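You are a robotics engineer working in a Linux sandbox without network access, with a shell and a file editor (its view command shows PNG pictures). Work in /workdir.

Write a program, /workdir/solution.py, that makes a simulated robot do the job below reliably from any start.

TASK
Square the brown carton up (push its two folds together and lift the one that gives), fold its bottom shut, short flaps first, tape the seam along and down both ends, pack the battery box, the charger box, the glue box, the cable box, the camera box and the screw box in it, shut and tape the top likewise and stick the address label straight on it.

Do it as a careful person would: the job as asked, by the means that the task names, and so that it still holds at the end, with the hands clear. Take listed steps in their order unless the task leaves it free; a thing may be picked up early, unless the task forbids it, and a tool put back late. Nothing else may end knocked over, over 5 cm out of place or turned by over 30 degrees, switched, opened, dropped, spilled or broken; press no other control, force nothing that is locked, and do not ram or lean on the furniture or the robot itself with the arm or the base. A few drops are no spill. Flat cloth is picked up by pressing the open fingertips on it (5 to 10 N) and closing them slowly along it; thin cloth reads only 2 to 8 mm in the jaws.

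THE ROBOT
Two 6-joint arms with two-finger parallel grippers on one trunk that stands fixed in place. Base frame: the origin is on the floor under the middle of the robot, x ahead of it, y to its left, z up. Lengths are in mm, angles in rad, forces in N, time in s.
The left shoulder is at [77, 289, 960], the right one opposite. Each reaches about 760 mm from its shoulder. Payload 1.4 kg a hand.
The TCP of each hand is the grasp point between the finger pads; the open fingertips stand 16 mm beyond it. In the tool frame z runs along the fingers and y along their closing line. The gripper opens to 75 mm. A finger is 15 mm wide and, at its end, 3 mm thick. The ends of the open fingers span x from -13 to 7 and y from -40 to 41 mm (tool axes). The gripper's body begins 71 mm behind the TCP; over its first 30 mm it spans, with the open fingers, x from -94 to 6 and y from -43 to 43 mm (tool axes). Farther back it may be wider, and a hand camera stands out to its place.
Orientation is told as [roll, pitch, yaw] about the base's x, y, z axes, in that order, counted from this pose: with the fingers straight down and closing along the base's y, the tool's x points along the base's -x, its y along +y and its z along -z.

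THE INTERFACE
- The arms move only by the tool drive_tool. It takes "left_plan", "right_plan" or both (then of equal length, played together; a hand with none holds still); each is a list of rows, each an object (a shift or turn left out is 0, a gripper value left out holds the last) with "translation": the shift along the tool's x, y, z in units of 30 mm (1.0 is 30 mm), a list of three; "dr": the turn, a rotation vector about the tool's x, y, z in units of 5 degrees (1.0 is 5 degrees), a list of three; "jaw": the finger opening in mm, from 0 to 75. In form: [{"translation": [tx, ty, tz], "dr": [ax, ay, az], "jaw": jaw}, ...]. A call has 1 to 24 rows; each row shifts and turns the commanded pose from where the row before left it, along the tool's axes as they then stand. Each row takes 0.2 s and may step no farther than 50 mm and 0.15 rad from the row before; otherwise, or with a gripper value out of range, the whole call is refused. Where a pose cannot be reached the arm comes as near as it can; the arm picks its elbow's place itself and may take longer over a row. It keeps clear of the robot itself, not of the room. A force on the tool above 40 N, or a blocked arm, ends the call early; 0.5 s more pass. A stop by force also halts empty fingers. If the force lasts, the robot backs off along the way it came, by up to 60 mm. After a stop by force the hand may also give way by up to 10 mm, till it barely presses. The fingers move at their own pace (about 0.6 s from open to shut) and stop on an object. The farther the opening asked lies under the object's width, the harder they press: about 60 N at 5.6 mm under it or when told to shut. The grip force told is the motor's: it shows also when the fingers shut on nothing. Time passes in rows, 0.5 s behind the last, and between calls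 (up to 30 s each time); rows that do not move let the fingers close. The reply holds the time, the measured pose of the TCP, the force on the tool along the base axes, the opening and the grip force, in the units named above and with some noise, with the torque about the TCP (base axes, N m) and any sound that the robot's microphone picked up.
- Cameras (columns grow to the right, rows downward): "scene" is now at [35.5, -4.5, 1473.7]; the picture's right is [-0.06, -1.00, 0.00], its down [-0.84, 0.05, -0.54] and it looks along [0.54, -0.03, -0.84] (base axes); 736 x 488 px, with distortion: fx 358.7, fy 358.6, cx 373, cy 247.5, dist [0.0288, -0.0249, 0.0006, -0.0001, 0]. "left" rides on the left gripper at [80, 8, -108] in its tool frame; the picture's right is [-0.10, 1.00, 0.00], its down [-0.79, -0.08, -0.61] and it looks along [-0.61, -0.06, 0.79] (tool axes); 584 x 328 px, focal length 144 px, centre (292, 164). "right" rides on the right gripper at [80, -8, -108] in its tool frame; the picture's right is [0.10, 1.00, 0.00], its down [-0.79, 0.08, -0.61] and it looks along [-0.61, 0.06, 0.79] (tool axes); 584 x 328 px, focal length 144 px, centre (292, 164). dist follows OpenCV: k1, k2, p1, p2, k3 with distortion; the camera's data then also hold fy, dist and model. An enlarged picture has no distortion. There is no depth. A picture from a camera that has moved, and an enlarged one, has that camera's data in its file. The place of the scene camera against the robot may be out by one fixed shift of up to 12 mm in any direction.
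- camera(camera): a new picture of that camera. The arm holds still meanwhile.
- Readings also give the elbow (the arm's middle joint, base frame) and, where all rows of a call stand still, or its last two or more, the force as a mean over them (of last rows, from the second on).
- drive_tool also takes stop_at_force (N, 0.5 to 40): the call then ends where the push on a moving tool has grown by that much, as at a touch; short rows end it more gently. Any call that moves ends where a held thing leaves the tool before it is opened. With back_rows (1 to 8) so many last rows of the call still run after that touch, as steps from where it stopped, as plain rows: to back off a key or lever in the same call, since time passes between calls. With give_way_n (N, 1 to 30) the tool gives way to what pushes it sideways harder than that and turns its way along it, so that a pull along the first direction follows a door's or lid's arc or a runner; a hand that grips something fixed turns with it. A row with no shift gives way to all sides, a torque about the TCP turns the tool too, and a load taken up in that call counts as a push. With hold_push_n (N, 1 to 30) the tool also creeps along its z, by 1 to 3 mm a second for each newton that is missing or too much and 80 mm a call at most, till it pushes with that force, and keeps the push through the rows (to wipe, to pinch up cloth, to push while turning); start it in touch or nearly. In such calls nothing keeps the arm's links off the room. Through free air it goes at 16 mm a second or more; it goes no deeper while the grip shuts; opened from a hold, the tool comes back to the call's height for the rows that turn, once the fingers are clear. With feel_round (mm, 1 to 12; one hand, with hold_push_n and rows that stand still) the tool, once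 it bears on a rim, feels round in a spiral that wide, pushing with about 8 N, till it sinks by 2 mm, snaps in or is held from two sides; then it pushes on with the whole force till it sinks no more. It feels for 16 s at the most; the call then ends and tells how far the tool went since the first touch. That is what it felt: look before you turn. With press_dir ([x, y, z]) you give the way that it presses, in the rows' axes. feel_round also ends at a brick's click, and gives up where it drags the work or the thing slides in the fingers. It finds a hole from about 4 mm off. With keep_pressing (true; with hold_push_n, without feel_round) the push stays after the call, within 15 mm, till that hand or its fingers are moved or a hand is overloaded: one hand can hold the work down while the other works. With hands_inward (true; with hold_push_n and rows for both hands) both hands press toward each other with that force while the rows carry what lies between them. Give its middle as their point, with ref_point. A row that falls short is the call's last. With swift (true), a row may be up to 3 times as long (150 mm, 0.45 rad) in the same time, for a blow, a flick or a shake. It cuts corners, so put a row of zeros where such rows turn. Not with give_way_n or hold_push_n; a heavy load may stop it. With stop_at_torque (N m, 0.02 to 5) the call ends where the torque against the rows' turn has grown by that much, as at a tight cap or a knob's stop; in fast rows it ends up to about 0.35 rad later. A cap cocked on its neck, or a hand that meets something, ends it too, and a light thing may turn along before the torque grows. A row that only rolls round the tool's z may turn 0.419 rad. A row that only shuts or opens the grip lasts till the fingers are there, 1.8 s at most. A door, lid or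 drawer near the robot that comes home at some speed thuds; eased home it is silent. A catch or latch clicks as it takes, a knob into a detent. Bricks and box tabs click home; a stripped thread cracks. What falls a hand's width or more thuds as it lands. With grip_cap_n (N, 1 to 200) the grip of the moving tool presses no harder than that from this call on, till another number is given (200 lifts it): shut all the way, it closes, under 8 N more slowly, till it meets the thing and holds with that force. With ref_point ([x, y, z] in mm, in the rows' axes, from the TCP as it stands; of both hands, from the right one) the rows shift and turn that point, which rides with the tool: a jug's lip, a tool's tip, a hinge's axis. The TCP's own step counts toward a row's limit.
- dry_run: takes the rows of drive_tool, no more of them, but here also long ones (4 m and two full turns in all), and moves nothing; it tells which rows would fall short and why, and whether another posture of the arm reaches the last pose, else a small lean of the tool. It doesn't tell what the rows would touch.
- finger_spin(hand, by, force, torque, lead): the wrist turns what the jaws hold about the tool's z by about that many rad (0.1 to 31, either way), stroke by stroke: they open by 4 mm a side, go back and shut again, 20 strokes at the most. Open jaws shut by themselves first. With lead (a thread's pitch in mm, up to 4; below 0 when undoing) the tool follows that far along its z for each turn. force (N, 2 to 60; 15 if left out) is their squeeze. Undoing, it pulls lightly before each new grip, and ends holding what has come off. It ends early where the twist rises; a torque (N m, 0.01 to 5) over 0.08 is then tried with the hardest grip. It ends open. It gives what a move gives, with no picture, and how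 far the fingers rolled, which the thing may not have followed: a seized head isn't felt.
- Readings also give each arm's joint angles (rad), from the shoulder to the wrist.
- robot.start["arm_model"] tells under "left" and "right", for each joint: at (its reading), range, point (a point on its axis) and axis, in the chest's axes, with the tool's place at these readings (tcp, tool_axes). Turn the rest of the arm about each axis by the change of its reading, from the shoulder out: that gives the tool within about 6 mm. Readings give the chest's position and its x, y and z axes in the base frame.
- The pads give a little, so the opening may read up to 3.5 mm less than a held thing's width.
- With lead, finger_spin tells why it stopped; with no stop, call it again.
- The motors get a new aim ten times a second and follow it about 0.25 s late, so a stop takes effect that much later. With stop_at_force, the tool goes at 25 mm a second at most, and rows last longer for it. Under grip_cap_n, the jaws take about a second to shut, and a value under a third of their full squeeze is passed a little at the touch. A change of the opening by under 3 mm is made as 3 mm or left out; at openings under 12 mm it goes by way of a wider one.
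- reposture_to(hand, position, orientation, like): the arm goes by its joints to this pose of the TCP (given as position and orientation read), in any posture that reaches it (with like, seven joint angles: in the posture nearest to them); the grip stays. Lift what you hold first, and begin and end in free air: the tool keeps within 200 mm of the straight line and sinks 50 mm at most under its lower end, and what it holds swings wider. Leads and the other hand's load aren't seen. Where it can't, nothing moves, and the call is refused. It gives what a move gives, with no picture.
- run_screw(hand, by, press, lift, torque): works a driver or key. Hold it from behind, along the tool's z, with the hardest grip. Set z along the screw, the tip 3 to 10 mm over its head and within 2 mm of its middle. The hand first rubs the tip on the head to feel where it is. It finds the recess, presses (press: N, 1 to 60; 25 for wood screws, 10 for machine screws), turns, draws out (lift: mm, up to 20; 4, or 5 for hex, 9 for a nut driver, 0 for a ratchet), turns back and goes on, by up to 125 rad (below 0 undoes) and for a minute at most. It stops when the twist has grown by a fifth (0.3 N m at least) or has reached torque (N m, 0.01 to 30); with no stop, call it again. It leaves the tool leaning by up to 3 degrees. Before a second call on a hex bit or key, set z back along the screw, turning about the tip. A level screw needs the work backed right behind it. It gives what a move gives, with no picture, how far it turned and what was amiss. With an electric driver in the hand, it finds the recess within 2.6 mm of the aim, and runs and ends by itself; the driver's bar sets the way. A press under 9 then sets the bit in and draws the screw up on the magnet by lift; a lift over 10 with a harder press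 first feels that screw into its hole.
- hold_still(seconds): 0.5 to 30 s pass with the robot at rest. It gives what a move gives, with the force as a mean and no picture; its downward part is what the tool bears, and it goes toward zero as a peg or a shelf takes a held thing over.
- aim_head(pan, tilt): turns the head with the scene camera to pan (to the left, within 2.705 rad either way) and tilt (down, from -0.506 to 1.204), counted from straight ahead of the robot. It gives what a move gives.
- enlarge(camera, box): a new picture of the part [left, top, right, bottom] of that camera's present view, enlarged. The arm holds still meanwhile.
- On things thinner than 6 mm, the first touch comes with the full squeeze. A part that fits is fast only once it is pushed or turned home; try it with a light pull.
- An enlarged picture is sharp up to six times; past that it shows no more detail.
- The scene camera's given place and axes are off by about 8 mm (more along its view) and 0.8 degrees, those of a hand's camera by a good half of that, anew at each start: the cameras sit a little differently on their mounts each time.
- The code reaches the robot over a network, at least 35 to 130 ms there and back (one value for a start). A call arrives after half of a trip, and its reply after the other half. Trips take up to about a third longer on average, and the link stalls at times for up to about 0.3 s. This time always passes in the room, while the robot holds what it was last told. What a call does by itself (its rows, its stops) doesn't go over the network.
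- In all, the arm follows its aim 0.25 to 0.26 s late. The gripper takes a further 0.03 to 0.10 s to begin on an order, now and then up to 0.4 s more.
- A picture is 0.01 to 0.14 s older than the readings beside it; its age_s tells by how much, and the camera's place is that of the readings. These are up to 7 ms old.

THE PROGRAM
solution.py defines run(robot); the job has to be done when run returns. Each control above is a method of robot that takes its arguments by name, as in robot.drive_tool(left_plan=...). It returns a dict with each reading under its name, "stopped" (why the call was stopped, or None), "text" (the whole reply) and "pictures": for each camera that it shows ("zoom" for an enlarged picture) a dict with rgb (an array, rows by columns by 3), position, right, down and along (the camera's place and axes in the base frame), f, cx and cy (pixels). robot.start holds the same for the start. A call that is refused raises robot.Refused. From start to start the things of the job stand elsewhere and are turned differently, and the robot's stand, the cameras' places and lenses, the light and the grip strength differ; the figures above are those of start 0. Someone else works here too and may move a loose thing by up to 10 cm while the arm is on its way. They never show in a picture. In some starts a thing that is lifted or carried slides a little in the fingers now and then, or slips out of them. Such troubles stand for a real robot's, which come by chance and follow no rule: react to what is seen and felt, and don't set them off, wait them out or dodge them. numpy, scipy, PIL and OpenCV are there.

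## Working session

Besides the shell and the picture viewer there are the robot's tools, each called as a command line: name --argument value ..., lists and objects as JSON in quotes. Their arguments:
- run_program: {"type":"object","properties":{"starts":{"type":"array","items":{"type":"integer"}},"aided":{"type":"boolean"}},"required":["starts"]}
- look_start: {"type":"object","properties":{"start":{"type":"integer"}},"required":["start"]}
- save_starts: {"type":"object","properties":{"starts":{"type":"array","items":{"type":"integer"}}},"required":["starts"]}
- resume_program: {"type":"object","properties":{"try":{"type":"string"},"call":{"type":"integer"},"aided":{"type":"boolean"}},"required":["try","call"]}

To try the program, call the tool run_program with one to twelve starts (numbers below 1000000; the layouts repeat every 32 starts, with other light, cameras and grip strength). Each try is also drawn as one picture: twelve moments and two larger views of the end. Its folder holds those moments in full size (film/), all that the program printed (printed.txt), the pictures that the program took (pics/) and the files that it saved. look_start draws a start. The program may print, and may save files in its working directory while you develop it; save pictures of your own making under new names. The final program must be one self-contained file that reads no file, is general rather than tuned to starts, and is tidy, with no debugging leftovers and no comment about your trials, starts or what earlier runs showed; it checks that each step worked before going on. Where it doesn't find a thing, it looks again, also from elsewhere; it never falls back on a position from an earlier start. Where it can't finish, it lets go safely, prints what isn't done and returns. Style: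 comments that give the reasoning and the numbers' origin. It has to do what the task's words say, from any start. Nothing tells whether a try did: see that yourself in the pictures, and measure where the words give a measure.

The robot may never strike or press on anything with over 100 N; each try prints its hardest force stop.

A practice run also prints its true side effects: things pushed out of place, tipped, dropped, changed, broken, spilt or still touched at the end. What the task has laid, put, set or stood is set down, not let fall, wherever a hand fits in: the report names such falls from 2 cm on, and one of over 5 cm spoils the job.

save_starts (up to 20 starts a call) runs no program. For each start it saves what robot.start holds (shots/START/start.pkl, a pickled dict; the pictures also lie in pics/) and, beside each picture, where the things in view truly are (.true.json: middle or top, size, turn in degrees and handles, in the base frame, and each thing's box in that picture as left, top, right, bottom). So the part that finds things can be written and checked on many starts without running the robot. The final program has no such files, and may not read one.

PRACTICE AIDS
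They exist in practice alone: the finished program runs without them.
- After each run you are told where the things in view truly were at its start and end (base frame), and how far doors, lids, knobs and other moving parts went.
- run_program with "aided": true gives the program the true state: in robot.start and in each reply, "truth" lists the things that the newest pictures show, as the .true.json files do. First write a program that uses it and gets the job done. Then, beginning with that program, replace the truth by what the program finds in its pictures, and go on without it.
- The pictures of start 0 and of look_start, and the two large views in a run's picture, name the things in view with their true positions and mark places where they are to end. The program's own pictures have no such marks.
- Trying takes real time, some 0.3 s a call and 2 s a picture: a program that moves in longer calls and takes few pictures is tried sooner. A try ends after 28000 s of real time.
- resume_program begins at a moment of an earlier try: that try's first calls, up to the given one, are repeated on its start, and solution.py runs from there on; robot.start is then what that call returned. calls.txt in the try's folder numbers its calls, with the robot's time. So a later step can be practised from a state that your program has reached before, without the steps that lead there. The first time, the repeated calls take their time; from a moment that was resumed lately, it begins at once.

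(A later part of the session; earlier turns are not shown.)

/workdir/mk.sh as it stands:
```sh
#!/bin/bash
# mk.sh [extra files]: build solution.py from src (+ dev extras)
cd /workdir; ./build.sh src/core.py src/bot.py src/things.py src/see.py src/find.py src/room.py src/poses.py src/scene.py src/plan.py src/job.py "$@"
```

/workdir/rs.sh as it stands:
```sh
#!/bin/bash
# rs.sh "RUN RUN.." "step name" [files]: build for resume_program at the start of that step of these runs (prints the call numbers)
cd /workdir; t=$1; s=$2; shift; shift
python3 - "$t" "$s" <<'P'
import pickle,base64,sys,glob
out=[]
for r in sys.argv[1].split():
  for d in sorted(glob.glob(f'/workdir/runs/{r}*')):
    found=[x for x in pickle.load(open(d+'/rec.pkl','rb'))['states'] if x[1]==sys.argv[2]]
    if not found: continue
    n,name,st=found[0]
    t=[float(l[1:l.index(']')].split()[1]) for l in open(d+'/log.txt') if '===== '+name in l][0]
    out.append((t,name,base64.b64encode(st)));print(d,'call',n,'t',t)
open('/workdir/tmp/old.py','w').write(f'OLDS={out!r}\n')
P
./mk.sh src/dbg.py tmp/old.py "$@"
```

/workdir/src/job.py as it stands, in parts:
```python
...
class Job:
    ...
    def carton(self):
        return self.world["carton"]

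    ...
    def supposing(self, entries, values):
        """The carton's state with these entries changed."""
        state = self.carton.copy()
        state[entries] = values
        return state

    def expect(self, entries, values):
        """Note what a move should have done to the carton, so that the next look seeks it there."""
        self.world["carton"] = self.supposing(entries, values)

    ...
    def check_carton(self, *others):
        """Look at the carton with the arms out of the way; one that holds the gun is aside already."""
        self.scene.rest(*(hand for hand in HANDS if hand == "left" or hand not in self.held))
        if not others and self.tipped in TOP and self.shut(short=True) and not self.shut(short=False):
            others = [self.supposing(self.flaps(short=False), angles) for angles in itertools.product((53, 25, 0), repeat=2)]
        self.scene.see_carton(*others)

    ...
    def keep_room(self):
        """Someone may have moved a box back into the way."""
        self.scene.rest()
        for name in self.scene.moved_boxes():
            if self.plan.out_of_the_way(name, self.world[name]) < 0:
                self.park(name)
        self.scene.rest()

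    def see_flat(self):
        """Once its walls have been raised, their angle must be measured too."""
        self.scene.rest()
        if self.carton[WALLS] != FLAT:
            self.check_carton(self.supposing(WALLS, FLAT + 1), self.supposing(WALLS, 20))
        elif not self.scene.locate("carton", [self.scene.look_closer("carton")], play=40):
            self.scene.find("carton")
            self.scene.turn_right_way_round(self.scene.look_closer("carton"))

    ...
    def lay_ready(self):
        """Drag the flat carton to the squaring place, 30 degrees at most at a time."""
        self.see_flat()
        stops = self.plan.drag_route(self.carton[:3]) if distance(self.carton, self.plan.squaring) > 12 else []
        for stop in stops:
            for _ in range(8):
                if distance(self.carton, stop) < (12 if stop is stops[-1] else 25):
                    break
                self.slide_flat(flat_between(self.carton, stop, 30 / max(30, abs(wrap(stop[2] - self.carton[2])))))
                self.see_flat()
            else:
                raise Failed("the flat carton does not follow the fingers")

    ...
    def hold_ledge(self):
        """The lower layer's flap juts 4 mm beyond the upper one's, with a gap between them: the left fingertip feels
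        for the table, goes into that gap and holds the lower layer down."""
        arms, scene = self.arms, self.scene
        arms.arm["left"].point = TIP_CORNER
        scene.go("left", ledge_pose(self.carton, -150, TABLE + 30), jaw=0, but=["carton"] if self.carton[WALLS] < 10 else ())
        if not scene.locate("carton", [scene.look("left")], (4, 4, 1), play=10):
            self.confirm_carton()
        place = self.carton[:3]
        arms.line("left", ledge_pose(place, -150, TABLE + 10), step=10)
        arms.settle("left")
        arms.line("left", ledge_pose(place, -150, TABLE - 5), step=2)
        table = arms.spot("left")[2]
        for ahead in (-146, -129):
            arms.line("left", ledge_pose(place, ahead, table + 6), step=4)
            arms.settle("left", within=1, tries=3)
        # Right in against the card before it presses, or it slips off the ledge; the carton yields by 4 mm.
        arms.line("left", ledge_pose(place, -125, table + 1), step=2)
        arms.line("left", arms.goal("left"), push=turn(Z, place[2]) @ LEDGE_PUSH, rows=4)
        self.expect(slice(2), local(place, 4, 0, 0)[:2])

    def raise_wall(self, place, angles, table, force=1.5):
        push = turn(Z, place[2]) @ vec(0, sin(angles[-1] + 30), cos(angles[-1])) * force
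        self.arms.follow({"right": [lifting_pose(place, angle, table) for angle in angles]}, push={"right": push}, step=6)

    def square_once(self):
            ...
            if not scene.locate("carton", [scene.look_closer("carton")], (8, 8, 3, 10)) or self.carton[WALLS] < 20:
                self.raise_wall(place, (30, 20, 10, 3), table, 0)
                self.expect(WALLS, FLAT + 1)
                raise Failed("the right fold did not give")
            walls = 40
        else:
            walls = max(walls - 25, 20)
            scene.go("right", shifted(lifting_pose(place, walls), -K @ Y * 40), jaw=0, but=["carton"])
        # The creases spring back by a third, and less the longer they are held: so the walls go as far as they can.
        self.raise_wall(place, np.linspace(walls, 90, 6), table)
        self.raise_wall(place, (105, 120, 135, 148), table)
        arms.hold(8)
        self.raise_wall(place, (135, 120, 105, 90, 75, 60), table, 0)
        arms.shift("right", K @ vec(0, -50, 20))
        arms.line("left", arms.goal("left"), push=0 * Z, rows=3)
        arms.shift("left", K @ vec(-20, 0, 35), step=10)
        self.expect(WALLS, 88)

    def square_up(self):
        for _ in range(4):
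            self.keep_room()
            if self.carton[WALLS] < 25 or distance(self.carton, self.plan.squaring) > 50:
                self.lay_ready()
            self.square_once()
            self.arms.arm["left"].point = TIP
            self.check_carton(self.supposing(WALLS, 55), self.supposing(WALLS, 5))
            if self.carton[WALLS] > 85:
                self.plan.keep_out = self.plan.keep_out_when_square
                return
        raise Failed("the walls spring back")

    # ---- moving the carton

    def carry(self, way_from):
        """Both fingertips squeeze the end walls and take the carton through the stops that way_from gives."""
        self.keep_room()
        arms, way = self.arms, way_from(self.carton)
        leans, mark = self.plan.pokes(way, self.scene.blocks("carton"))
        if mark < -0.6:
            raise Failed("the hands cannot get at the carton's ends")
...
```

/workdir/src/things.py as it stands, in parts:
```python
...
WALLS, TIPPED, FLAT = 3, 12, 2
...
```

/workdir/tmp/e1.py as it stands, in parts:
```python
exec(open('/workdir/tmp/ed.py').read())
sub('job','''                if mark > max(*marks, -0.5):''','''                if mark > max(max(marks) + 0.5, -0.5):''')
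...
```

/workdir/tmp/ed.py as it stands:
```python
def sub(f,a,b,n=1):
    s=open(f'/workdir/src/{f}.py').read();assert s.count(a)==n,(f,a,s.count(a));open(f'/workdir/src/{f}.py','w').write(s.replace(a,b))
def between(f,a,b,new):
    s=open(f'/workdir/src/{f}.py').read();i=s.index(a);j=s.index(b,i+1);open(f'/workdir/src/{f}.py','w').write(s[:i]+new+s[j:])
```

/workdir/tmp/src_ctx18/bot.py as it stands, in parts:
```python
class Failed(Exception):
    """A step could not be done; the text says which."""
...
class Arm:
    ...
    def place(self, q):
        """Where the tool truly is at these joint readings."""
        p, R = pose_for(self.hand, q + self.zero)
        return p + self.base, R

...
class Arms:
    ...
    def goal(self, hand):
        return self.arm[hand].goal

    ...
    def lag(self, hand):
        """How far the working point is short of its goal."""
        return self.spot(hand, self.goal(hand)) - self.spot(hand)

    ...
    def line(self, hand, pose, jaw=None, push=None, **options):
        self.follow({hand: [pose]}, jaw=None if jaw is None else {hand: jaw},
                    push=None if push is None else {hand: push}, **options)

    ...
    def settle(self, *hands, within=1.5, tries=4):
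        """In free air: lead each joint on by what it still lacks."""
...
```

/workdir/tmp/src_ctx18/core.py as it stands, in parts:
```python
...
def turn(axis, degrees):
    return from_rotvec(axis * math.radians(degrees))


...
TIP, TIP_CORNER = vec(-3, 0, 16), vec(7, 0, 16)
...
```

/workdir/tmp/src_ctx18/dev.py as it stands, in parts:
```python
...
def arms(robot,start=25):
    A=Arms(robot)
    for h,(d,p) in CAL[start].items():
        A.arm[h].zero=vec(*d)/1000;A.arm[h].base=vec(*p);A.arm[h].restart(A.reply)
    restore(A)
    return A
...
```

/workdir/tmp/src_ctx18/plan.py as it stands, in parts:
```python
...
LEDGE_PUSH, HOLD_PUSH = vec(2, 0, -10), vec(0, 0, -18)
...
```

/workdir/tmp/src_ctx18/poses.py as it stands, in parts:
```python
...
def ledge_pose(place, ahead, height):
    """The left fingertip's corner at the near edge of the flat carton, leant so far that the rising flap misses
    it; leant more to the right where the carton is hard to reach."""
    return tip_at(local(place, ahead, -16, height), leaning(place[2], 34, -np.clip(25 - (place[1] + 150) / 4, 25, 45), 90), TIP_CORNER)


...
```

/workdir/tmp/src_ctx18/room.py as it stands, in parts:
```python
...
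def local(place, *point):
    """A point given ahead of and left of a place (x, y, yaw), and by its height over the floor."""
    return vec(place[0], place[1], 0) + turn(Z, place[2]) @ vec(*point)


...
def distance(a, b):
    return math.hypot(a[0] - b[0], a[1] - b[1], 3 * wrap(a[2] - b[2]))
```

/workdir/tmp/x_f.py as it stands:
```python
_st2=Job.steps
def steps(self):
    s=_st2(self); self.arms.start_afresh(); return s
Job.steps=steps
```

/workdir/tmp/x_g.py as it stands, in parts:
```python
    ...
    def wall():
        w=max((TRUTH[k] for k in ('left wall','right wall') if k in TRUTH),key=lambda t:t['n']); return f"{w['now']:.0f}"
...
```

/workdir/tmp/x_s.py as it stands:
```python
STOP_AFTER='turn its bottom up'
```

```bash
cd /workdir && awk '/> square_once/,0' runs/109_start5/log.txt | head -42 | grep -v "FIT [bgs]\|FIT ch\|FIT cab\|FIT cam" | cut -c1-190; grep -B2 '> square_once' runs/109_start5/log.txt | head -3 | cut -c1-190;  echo; sed -n '205,240p' runs/105_start5/log.txt | cut -c1-190
```

```text
[ 37  444] > square_once
[ 37  444]  > hold_ledge
[ 38  450]   m24 l:[526 129 822] lag[-237 -376  -52] P[0 0 0] w0 
[ 39  453]   m13 l:[ 285 -243  763] lag[ 4 -4  7] P[0 0 0] w0 
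[ 40  453]   FIT carton 0.60 [40] [ 444.7 -258.8   -8.5    6.     0.     0.     0.     0.     0.     0.     0.     0.     0. ] | true inside [405.0, -250.0, 828.0] -99.0 rb=0 bb=0 lw=6 lb=-1
[ 41  454]   m3 l:[ 291 -254  749] lag[3 1 1] P[0 0 0] w0 
[ 42  455]   m1 l:[ 294 -253  751] lag[ 0  0 -1] P[0 0 0] w0 
[ 43  458]   m8 l:[ 296 -254  741] lag[-2  1 -6] P[0 0 0] w0 
[ 44  459]   m4 l:[ 297 -253  744] lag[0 0 3] P[0 0 0] w0 
[ 45  460]   m1 l:[ 298 -253  747] lag[0 0 0] P[0 0 0] w0 
[ 46  461]   m5 l:[ 313 -255  747] lag[ 1 -1  1] P[0 0 0] w0 
[ 47  462]   m1 l:[ 315 -256  747] lag[0 0 0] P[0 0 0] w0 
[ 48  464]   m4 l:[ 318 -258  745] lag[ 1  2 -3] P[0 0 0] w0 
[ 49  465]   m4 l:[ 319 -257  742] lag[-1  0  0] P[  2   0 -10] w0 LEAD82/0.11 
[ 50  467]  m10 r:[ 371 -557  770] lag[-1 -1  1] P[0 0 0] w0 
[ 51  468]  m2 r:[ 372 -557  751] lag[-2 -1  0] P[0 0 0] w0 
[ 52  469]  m1 r:[ 370 -558  751] lag[0 0 0] P[0 0 0] w0 
[ 53  471]  m4 r:[ 370 -557  741] lag[ 0  0 -3] P[ 0  0 -3] w0 
[ 54  474]  m14 r:[ 372 -532  743] lag[ 0 -5 -1] P[ 1  4 -3] w0 
[ 55  476]  m6 r:[ 375 -526  772] lag[ 1 -6 -9] P[0 2 3] w0 
[ 56  480]  m16 r:[ 384 -487  835] lag[ 2 -2  0] P[0 1 1] w0 
[ 57  480]  FIT carton 0.99 [57] [ 445.5 -256.8   -8.6   42.4    0.     0.     0.     0.     0.     0.     0.     0.     0. ] | true inside [410.0, -252.0, 829.0] -99.0 rb=-0 bb=0 lw=43 lb=2
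[ 58  485]  m24 r:[ 450 -445  894] lag[-40  62  -1] P[0 1 0] w0 LEAD77/0.22 
[ 61  493]  m24 r:[ 540 -344  901] lag[0 0 0] P[0 0 0] w0 
[ 61  493]  EXC square_once Failed('a move was cut short (stopped in row 24 (right hand): the arm was blocked (hand on something outside); the commanded pose is now the measured one)')
[ 61  493] > back_off
[ 62  494]  m3 l:[ 333 -244  744] lag[-1  0  0] P[0 0 0] w0 r:[ 540 -344  901] lag[0 0 0] P[0 0 0] w0 
[ 63  496]  m6 l:[ 316 -225  802] lag[-2 -2  3] P[0 0 0] w0 
[ 64  498]  m6 r:[ 514 -354  954] lag[1 0 3] P[0 0 0] w0 
[ 65  504] m24 l:[313 282 987] lag[-162  261   -3] P[0 0 0] w0 
[ 66  508] m16 l:[155 546 985] lag[-4 -3 -1] P[0 0 0] w0 
[ 67  511] m13 r:[ 151 -543  984] lag[1 0 0] P[0 0 0] w0 
[ 68  511] FIT carton 0.00 [68] [ 445.5 -256.8   -8.6   42.4    0.     0.     0.     0.     0.     0.     0.     0.     0. ] | true inside [477.0, -168.0, 871.0] -55.0 
[ 71  512] FIT carton 0.27 [71] [513.1 -94.1  24.   39.7   0.    0.    0.    0.    0.    0.    0.    0.    0. ] | true inside [477.0, -168.0, 871.0] -55.0 
[ 71  512] > back_off
[ 72  514]  m3 l:[157 548 984] lag[-1 -2  2] P[0 0 0] w0 r:[ 150 -543  985] lag[ 1  0 -1] P[0 0 0] w0 
[ 73  515]  m1 l:[157 548 984] lag[-1 -2  2] P[0 0 0] w0 
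[ 74  517]  m4 r:[ 150 -542 1027] lag[ 0 -1  2] P[0 0 0] w0 
[ 75  518] m2 r:[ 151 -542  982] lag[0 0 2] P[0 0 0] w0 
[ 76  518] FIT carton 0.00 [76] [ 445.5 -256.8   -8.6   42.4    0.     0.     0.     0.     0.     0.     0.     0.     0. ] | true inside [477.0, -168.0, 871.0] -55.0 
[ 79  519] FIT carton 0.27 [79] [513.4 -94.1  24.   39.6   0.    0.    0.    0.    0.    0.    0.    0.    0. ] | true inside [477.0, -168.0, 871.0] -55.0 
[ 79  519] > back_off
[ 36  444] m14 r:[ 151 -543  984] lag[1 0 0] P[0 0 0] w0 
[ 37  444] FIT carton 1.00 [37] [ 439.9 -254.3   -8.9    6.     0.     0.     0.     0.     0.     0.     0.     0.     0. ] | true inside [405.0, -250.0, 828.0] -99.0 rb=0 bb=0 fb=1 bt=0 rt
[ 37  444] > square_once

[152  245] m24 l:[424 460 923] lag[-272   83   61] P[0 0 0] w0 
[153  249] m14 l:[154 541 984] lag[-2  2  0] P[0 0 0] w0 
[154  252] m14 r:[ 152 -541  984] lag[-1 -1  0] P[0 0 0] w0 
[155  252] FIT carton 1.00 [155] [ 440.1 -259.2   -7.     2.     0.     0.     0.     0.     0.     0.     0.     0.     0. ] | true inside [405.0, -256.0, 828.0] -97.0 fb=0 bb=0 rb=-0 rw=2 
[155  252] > square_once
[155  252]  > hold_ledge
[156  258]   m24 l:[528 127 820] lag[-238 -384  -50] P[0 0 0] w0 
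[157  261]   m13 l:[ 286 -253  764] lag[ 3 -4  6] P[0 0 0] w0 
[158  261]   FIT carton 0.77 [158] [ 444.9 -265.9   -6.7    2.     0.     0.     0.     0.     0.     0.     0.     0.     0. ] | true inside [405.0, -256.0, 828.0] -97.0 fb=0 lb=0 lw=2 bb=0
[159  262]   m3 l:[ 291 -265  750] lag[3 1 0] P[0 0 0] w0 
[160  263]   m1 l:[ 292 -266  750] lag[2 2 0] P[0 0 0] w0 
[161  264]   m1 l:[ 294 -262  747] lag[ 0 -3  3] P[0 0 0] w0 
[162  264]   m1 l:[ 294 -263  749] lag[ 0 -2  1] P[0 0 0] w0 
[163  265]   m1 l:[ 295 -264  751] lag[ 0  0 -1] P[0 0 0] w0 
[164  267]   m8 l:[ 296 -266  742] lag[-2  1 -7] P[0 0 0] w0 
[165  269]   m4 l:[ 297 -266  744] lag[1 1 4] P[0 0 0] w0 
[166  270]   m1 l:[ 298 -265  748] lag[0 0 0] P[0 0 0] w0 
[167  271]   m5 l:[ 314 -264  744] lag[ 0 -2  3] P[0 0 0] w0 
[168  272]   m1 l:[ 315 -267  750] lag[ 0  1 -2] P[0 0 0] w0 
[169  273]   m1 l:[ 316 -268  749] lag[-1  1 -2] P[0 0 0] w0 
[170  273]   m1 l:[ 317 -267  749] lag[-2  0 -1] P[0 0 0] w0 
[171  275]   m4 l:[ 319 -268  745] lag[ 0  1 -3] P[0 0 0] w0 
[172  276]   m4 l:[ 319 -266  742] lag[ 0 -1  1] P[  2   0 -10] w0 LEAD81/0.11 
[173  279]  m10 r:[ 381 -567  770] lag[-2  0  1] P[0 0 0] w0 
[174  280]  m2 r:[ 380 -565  752] lag[-1 -2  0] P[0 0 0] w0 
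[175  280]  m1 r:[ 380 -568  748] lag[-1  1  3] P[0 0 0] w0 
[176  281]  m1 r:[ 380 -567  753] lag[-1  0 -2] P[0 0 0] w0 
[177  282]  m4 r:[ 380 -569  741] lag[-1  2 -2] P[ 0  0 -3] w0 
[178  286]  m14 r:[ 380 -548  742] lag[ 1  1 -2] P[ 0  4 -3] w0 
[179  288]  m6 r:[ 387 -543  769] lag[-2  2 -7] P[0 2 3] w0 
[180  292]  m16 r:[ 398 -512  836] lag[-4 14 -2] P[0 1 1] w0 
[181  292]  FIT carton 0.96 [181] [ 453.5 -256.5   -6.    35.1    0.     0.     0.     0.     0.     0.     0.     0.     0. ] | true inside [417.0, -254.0, 829.0] -96.0 fb=0 lb=0 lw=36 bb=0
[182  297]  m24 r:[ 411 -391  894] lag[ 4  0 -1] P[0 1 0] w0 
[183  302]  m24 r:[ 426 -276  845] lag[  3  15 -16] P[ 0  0 -1] w0 
[184  304]  m3 r:[ 430 -272  844] lag[  0  11 -15] P[ 0  0 -1] w0 
[186  318]  m24 r:[ 416 -375  889] lag[-18 -78 -16] P[0 0 0] w0 
```

```bash
cd /workdir && for f in runs/10[245]_start*/log.txt; do awk '/> square_once/{s=1} s&&/P\[[-0-9 ]*\] w0/&&/ r:/{n++; if(n>0) a[n]=$0} /===== turn/{exit} END{for(i=1;i<=n;i++) if(a[i]~/m16|m24/ && k<3){k++; match(a[i],/lag\[[^]]*\]/); printf "%s ",substr(a[i],RSTART,RLENGTH)} print ""}' $f; done | head -30
```

```text
lag[-8 12 -4] lag[2 0 2] lag[  5  14 -16] 
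lag[-6 14 -3] lag[3 1 1] lag[  2  16 -15] 
lag[-7 15 -2] lag[ 2 -1  2] lag[  1  17 -16] 
lag[-9 13 -8] lag[ 0  2 -3] lag[ -2  18 -16] 
lag[ 1 -8 -3] lag[3 0 2] lag[-9 13 -4] 
lag[-9 11 -4] lag[1 1 0] lag[  1  14 -18] 
lag[-5  8 -1] lag[ 3 -1  2] lag[  3  11 -14] 
lag[-11  15  -5] lag[ 1  2 -1] lag[  2  16 -19] 
lag[-11  14  -5] lag[ 1  1 -1] lag[  3  16 -16] 
lag[-12  14  -5] lag[ 0  3 -1] lag[ -2  19 -17] 
lag[-3  8 -7] lag[ 4 -1 -4] lag[  3  12 -16] 
lag[-9 14 -7] lag[ 0  3 -1] lag[ -3  17 -17] 

lag[-11  12  -6] lag[0 0 1] lag[  1  15 -19] 
lag[-8 14  1] lag[2 0 1] lag[  6  15 -15] 
lag[-8 17 -4] lag[2 0 2] lag[  3  18 -18] 
lag[-6 14 -2] lag[2 2 2] lag[  5  16 -14] 
lag[ 0 -1 -1] lag[-12  11  -8] lag[-1  3  0] 
lag[-5 12 -3] lag[ 1  1 -1] lag[  2  14 -17] 
lag[-9 12 -3] lag[3 0 1] lag[  3  14 -18] 
lag[-4  9 -1] lag[1 2 0] lag[  5  14 -12] 
lag[-8 17 -4] lag[ 1 -1 -1] lag[  2  19 -18] 
lag[-4 14 -2] lag[ 4  0 -1] lag[  3  15 -16] 
lag[-11  12  -4] lag[1 2 0] lag[  0  15 -18] 
```

```bash
cd /workdir && python3 - <<'E'
exec(open('tmp/ed.py').read())
sub('job','''        for ahead in (-146, -129):
            arms.line("left", ledge_pose(place, ahead, table + 6), step=4)
            arms.settle("left", within=1, tries=3)
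        # Right in against the card before it presses, or it slips off the ledge; the carton yields by 4 mm.
        arms.line("left", ledge_pose(place, -125, table + 1), step=2)
        arms.line("left", arms.goal("left"), push=turn(Z, place[2]) @ LEDGE_PUSH, rows=4)
        self.expect(slice(2), local(place, 4, 0, 0)[:2])
''','''        # Right in against the upper layer before it presses, or it slips off the ledge; the carton yields by 4 mm.
        # A raised upper layer is no such stop, and would catch on a hand that had gone in as far.
        depth, yielded = (-125, 4) if self.carton[WALLS] < 4.5 else (-131, 0)
        for ahead in (-146, depth - yielded):
            arms.line("left", ledge_pose(place, ahead, table + 6), step=4)
            arms.settle("left", within=1, tries=3)
        arms.line("left", ledge_pose(place, depth, table + 1), step=2)
        arms.line("left", arms.goal("left"), push=turn(Z, place[2]) @ LEDGE_PUSH, rows=4)
        self.expect(slice(2), local(place, yielded, 0, 0)[:2])
''')
sub('job','''        # The creases spring back by a third, and less the longer they are held: so the walls go as far as they can.
        self.raise_wall(place, np.linspace(walls, 90, 6), table)
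''','''        for angles in np.split(np.linspace(walls, 90, 6), 2):
            self.raise_wall(place, angles, table)
            # The creases alone hold the finger back by 20 mm at most.
            if np.linalg.norm(arms.lag("right")) > 35:
                self.raise_wall(place, np.linspace(angles[-1], 20, 4), table, 0)
                raise Failed("the walls are caught")
        # The creases spring back by a third, and less the longer they are held: so the walls go as far as they can.
''')
between('job','    def square_up(self):','    # ---- moving the carton','''    def square_up(self):
        for tries in itertools.count():
            self.see_lying()
            if self.carton[WALLS] > 85:
                break
            if tries == 4:
                raise Failed("the walls spring back")
            self.keep_room()
            if self.carton[WALLS] < 25 or distance(self.carton, self.plan.squaring) > 50:
                self.lay_ready()
            self.square_once()
            self.arms.arm["left"].point = TIP
        self.plan.keep_out = self.plan.keep_out_when_square

''')
sub('job','''    def see_flat(self):
        """Once its walls have been raised, their angle must be measured too."""
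''','''    def see_lying(self):
        """Look at the carton on its long wall. Once its walls have been raised, their angle is measured too."""
''')
sub('job','self.check_carton(self.supposing(WALLS, FLAT + 1), self.supposing(WALLS, 20))','self.check_carton(*(self.supposing(WALLS, walls) for walls in (55, 20, 5)))')
sub('job','''        self.see_flat()
        stops =''','''        stops =''')
sub('job','self.see_flat()','self.see_lying()')
E
./rs.sh "105_start5" "turn its bottom up" tmp/x_s.py tmp/x_f.py
```

```text
/workdir/runs/105_start5 call 194 t 339.0
```

resume_program --try "runs/105_start5" --call 211 --aided true

```text
start 5: the program ran to its end; ended at 645 s after 142 calls; force stops 0; side effects: none; picture: runs/110_start5/film.png
truly, at the start (base frame, mm): brown carton middle [440.0, -255.0, 742.0], turned -90.0 degrees; battery box middle [345.0, -55.0, 749.0], turned 165.0 degrees; brown carton inside top [395.0, -255.0, 828.0], turned -90.0 degrees; charger box middle [329.0, 20.0, 757.0], turned -3.0 degrees; glue box middle [391.0, 116.0, 753.0], turned 82.0 degrees; cable box middle [518.0, -70.0, 752.0], turned -33.0 degrees; camera box middle [508.0, 45.0, 751.0], turned -125.0 degrees; screw box middle [291.0, 178.0, 750.0], turned -126.0 degrees; address label middle [615.0, 0.0, 815.0], turned -90.0 degrees; brown carton front bottom flap middle [346.0, -255.0, 742.0], turned to 0.0 degrees (shut 90.0, open 0.0); brown carton left bottom flap middle [350.0, -220.0, 749.0], turned to 0.0 degrees (shut 90.0, open 0.0); brown carton left wall middle [440.0, -220.0, 749.0], turned to 2.0 degrees (shut 90.0, open 0.0); brown carton back bottom flap middle [346.0, -425.0, 752.0], turned to 0.0 degrees (shut 90.0,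 open 0.0); brown carton back wall middle [440.0, -425.0, 752.0], turned to 178.0 degrees (shut 90.0, open 0.0); brown carton left top flap middle [530.0, -220.0, 749.0], turned to 0.0 degrees (shut 90.0, open 0.0); brown carton front top flap middle [534.0, -255.0, 742.0], turned to 0.0 degrees (shut 90.0, open 0.0)
truly, at the end (base frame, mm): brown carton middle [301.0, -51.0, 876.0], turned -88.0 degrees; battery box middle [400.0, 161.0, 749.0], turned 180.0 degrees; brown carton inside top [388.0, -49.0, 921.0], turned -88.0 degrees; charger box middle [424.0, 281.0, 757.0], turned -90.0 degrees; glue box middle [303.0, 295.0, 753.0], turned -180.0 degrees; cable box middle [500.0, 264.0, 752.0], turned -90.0 degrees; camera box middle [348.0, 235.0, 751.0], turned 180.0 degrees; screw box middle [291.0, 178.0, 750.0], turned -126.0 degrees; address label middle [615.0, 0.0, 815.0], turned -90.0 degrees; red tape gun middle [437.0, -719.0, 769.0], turned 4.0 degrees; brown carton right bottom flap middle [391.0, -174.0, 966.0], turned to -0.0 degrees (shut 90.0, open 0.0)
truly, parts that move: brown carton front bottom flap turns from 90 (shut) to 0 (open) degrees: 0 at the start, -6 to 1.4 on the way, -0 at the end; brown carton left bottom flap turns from 90 (shut) to 0 (open) degrees: 0 at the start, -0.6 to 9.4 on the way, 0.1 at the end; brown carton left wall turns from 90 (shut) to 0 (open) degrees: 2 at the start, 2 to 92.9 on the way, 87.9 at the end; brown carton back bottom flap turns from 90 (shut) to 0 (open) degrees: 0 at the start, 0 to 0.1 on the way, 0.1 at the end; brown carton back wall turns from 90 (shut) to 0 (open) degrees: 178 at the start, 45 to 178 on the way, 92.1 at the end; brown carton left top flap turns from 90 (shut) to 0 (open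) degrees: 0 at the start, 0 to 1.3 on the way, 1.3 at the end; brown carton front top flap turns from 90 (shut) to 0 (open) degrees: 0 at the start, 0 to 1.1 on the way, 1.1 at the end; brown carton right bottom flap turns from 90 (shut) to 0 (open) degrees: -0 at the start, -0 to -0 on the way, -0 at the end
turn its bottom up: the walls are caught
Not done: turn its bottom up; fold the bottom flaps; tape the bottom; stand it upright; pack the battery box; pack the charger box; pack the glue box; pack the cable box; pack the camera box; pack the screw box; fold the top flaps; tape the top; stick the label on
```

```bash
cd /workdir && awk '/> square_once/,0' runs/110_start5/log.txt | grep -v "FIT [bgs]\|FIT ch\|FIT cab\|FIT cam" | sed 's/    0\.  */ /g' | cut -c1-170 | grep -v " m[0-9]* l:.*P\[0 0 0\] w0 $" | head -90
```

```text
[ 37  444] > square_once
[ 37  444]  > hold_ledge
[ 40  453]   FIT carton 0.65 [40] [ 442.9 -256.3   -8.4    6.  0.  0.  0.  0.  ] | true inside [404.0, -249.0, 828.0] -99.0 rb=-0 bb=0 lw=6 lb=-1 lt=-0 fb=1 
[ 49  464]   m4 l:[ 313 -253  742] lag[-2  0  0] P[  2   0 -10] w0 
[ 50  466]  m10 r:[ 365 -553  770] lag[ 0 -1  2] P[0 0 0] w0 
[ 51  467]  m2 r:[ 364 -554  751] lag[ 1 -1  0] P[0 0 0] w0 
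[ 52  469]  m4 r:[ 363 -553  741] lag[ 1 -1 -3] P[ 0  0 -3] w0 
[ 53  472]  m14 r:[ 367 -530  743] lag[ 0 -4 -1] P[ 1  4 -3] w0 
[ 54  474]  m6 r:[ 371 -524  772] lag[  0  -5 -10] P[0 2 3] w0 
[ 55  478]  m16 r:[ 380 -481  836] lag[ 0 -5 -1] P[0 1 1] w0 
[ 56  478]  FIT carton 1.00 [56] [ 441.4 -251.    -7.9   42.7 0.  0.  0.  0.  ] | true inside [406.0, -247.0, 829.0] -98.0 rb=-0 bb=0 lw=43 lb=2 fb=-0 rt=-0 
[ 57  481]  m11 r:[ 403 -469  861] lag[-16  28  12] P[0 1 1] w0 
[ 58  484]  m13 r:[ 449 -437  897] lag[-44  57  -4] P[0 1 0] w0 LEAD76/0.23 
[ 59  489]  m24 r:[ 377 -486  830] lag[ -2 -30 -46] P[0 0 0] w0 
[ 60  492]  m10 r:[ 376 -520  783] lag[0 3 1] P[0 0 0] w0 
[ 60  492]  EXC square_once Failed('the walls are caught')
[ 60  492] > back_off
[ 63  496]  m6 r:[ 364 -537  842] lag[ 0 -2  3] P[0 0 0] w0 
[ 66  509] m9 r:[ 152 -543  983] lag[0 0 1] P[0 0 0] w0 
[ 67  509] FIT carton 0.49 [67] [ 433.  -222.5  -10.    38.  0.  0.  0.  0.  ] | true inside [427.0, -221.0, 828.0] -100.0 rb=-0 bb=0 bt=0 rt=-0 
[ 69  510] FIT carton 1.00 [69] [ 462.3 -227.4  -10.3   25.8 0.  0.  0.  0.  ] | true inside [427.0, -221.0, 828.0] -100.0 rb=-0 bb=0 bt=0 rt=-0 
[ 70  510] FIT carton 0.96 [70] [ 462.4 -227.   -10.1   25.2 0.  0.  0.  0.  ] | true inside [427.0, -221.0, 828.0] -100.0 rb=-0 bb=0 bt=0 rt=-0 
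[ 71  510] FIT carton 0.98 [71] [ 462.4 -227.   -10.1   25.2 0.  0.  0.  0.  ] | true inside [427.0, -221.0, 828.0] -100.0 rb=-0 bb=0 bt=0 rt=-0 
[ 71  510] > keep_room
[ 72  510] > square_once
[ 72  510]  > hold_ledge
[ 75  521]   FIT carton 0.15 [75] [ 464.2 -214.4  -10.2   25.2 0.  0.  0.  0.  ] | true inside [427.0, -221.0, 828.0] -100.0 rb=-0 bb=0 lw=26 lb=0 lt=0 fb=1 
[ 76  521]   FIT carton 0.97 [76] [ 462.1 -227.   -10.1   25.2 0.  0.  0.  0.  ] | true inside [427.0, -221.0, 828.0] -100.0 rb=-0 bb=0 lw=26 lb=0 lt=0 fb=1 
[ 89  535]   m4 l:[ 333 -218  742] lag[-3 -2  2] P[  2   0 -10] w0 LEAD79/0.12 
[ 90  537]  m10 r:[ 379 -523  784] lag[ 1 -1  1] P[0 0 0] w0 
[ 91  542]  m21 r:[ 395 -430  855] lag[ 0 -9 -2] P[0 1 1] w0 
[ 92  546]  m18 r:[ 418 -344  894] lag[ 2 -6  0] P[0 1 0] w0 
[ 93  552]  m24 r:[ 435 -240  849] lag[  8  19 -18] P[ 0  0 -1] w0 
[ 94  553]  m3 r:[ 437 -237  847] lag[  6  17 -16] P[ 0  0 -1] w0 
[ 96  567]  m24 r:[ 421 -331  890] lag[-21 -79 -15] P[0 0 0] w0 
[ 97  570]  m16 r:[ 400 -407  873] lag[ 1 -3  2] P[0 0 0] w0 
[ 98  571]  m2 r:[ 390 -456  893] lag[ 2 -3  2] P[0 0 0] w0 
[103  587] m9 r:[ 153 -541  984] lag[-1 -2  0] P[0 0 0] w0 
[104  587] FIT carton 0.94 [104] [ 465.1 -227.   -10.4   92.7 0.  0.  0.  0.  ] | true inside [429.0, -221.0, 829.0] -100.0 rb=-0 bb=0 rw=93 
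[104  587] FIT carton 0.20 [104] [ 470.6 -221.1   -7.5   72.3 0.  0.  0.  0.  ] | true inside [429.0, -221.0, 829.0] -100.0 rb=-0 bb=0 rw=93 
[104  587] FIT carton 0.39 [104] [ 466.6 -214.5   -8.6   16.  0.  0.  0.  0.  ] | true inside [429.0, -221.0, 829.0] -100.0 rb=-0 bb=0 rw=93 
[104  587] FIT carton 0.45 [104] [ 466.8 -214.    -8.6   -3.1 0.  0.  0.  0.  ] | true inside [429.0, -221.0, 829.0] -100.0 rb=-0 bb=0 rw=93 
[104  587] > carry
[104  587]  > keep_room
[108  598]  m16 r:[ 435 -385  828] lag[ 0 -2  1] P[0 0 0] w0 
[110  598]  FIT carton 0.81 [109, 110] [ 464.8 -223.9  -10.9   91.9 0.  0.  0.  0.  ] | true inside [429.0, -221.0, 829.0] -100.0 rb=-0 lw=93 lb=0 lt=1 rt=-0 rw=93 
[114  603]  m4 l:[ 486 -105  832] lag[ 2  2 -3] P[ -2 -10   0] w0 r:[ 437 -341  824] lag[ 4 -3  5] P[ 2 10  0] w0 
[118  608]  m4 l:[ 485 -106  830] lag[ 3  3 -4] P[ -2 -10   0] w0 r:[ 435 -341  827] lag[ 6 -4  6] P[ 2 10  0] w0 
[123  623] m13 r:[ 152 -542  983] lag[ 0 -1  1] P[0 0 0] w0 
[124  623] FIT carton 0.97 [124] [381.2 -47.7   1.2  88.2   0.2   1.   -0.5   0.1   0. 0. 1. ] | true inside [388.0, -49.0, 921.0] -88.0 rb=-0 
[124  623] ===== put the tape gun back
[124  623] > return_gun
[124  623]  > take gun
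[125  626]   m11 r:[ 244 -778  810] lag[-1 -3  2] P[0 0 0] w45 
[127  627]   m2 r:[ 240 -781  785] lag[-1 -2  0] P[0 0 0] w45 
[128  627]   m1 r:[ 240 -779  782] lag[-1 -4  2] P[0 0 0] w45 
[129  628]   m1 r:[ 240 -781  783] lag[-1 -1  2] P[0 0 0] w45 
[130  629]   m1 r:[ 238 -782  784] lag[1 0 1] P[0 0 0] w45 
[131  630]   m4 r:[ 238 -782  755] lag[ 1 -1  2] P[0 0 0] w45 
[132  631]   m1 r:[ 238 -782  754] lag[ 1 -1  2] P[0 0 0] w22 
[133  632]   m1 r:[ 238 -782  754] lag[ 1 -1  2] P[0 0 0] w22 
[134  634]   m6 r:[ 242 -784  813] lag[-3  1 -1] P[0 0 0] w22 
[134  634]  > put right [ 437.3 -720.4    5. ]
[135  636]   m7 r:[ 384 -744  812] lag[-6  1 -3] P[0 0 0] w22 
[136  637]   m4 r:[ 382 -742  771] lag[-4 -1 -2] P[0 0 0] w22 
[137  638]   m1 r:[ 381 -743  770] lag[-2  0 -1] P[0 0 0] w22 
[138  639]   m4 r:[ 380 -743  754] lag[-2  0 -1] P[0 0 0] w22 
[139  640]   m1 r:[ 376 -741  748] lag[ 3 -1  5] P[0 0 0] w38 
[140  642]   m5 r:[ 377 -741  810] lag[ 1 -2  4] P[0 0 0] w38 
[141  642] ===== clear the hands
[142  645] m11 r:[ 152 -541  983] lag[ 0 -2  1] P[0 0 0] w0 
```

```bash
cd /workdir && sed -i 's/else (-131, 0)/else (-132, 0)/' src/job.py && ./mk.sh src/dbg.py tmp/x_a.py
```

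```text
(no output)
```

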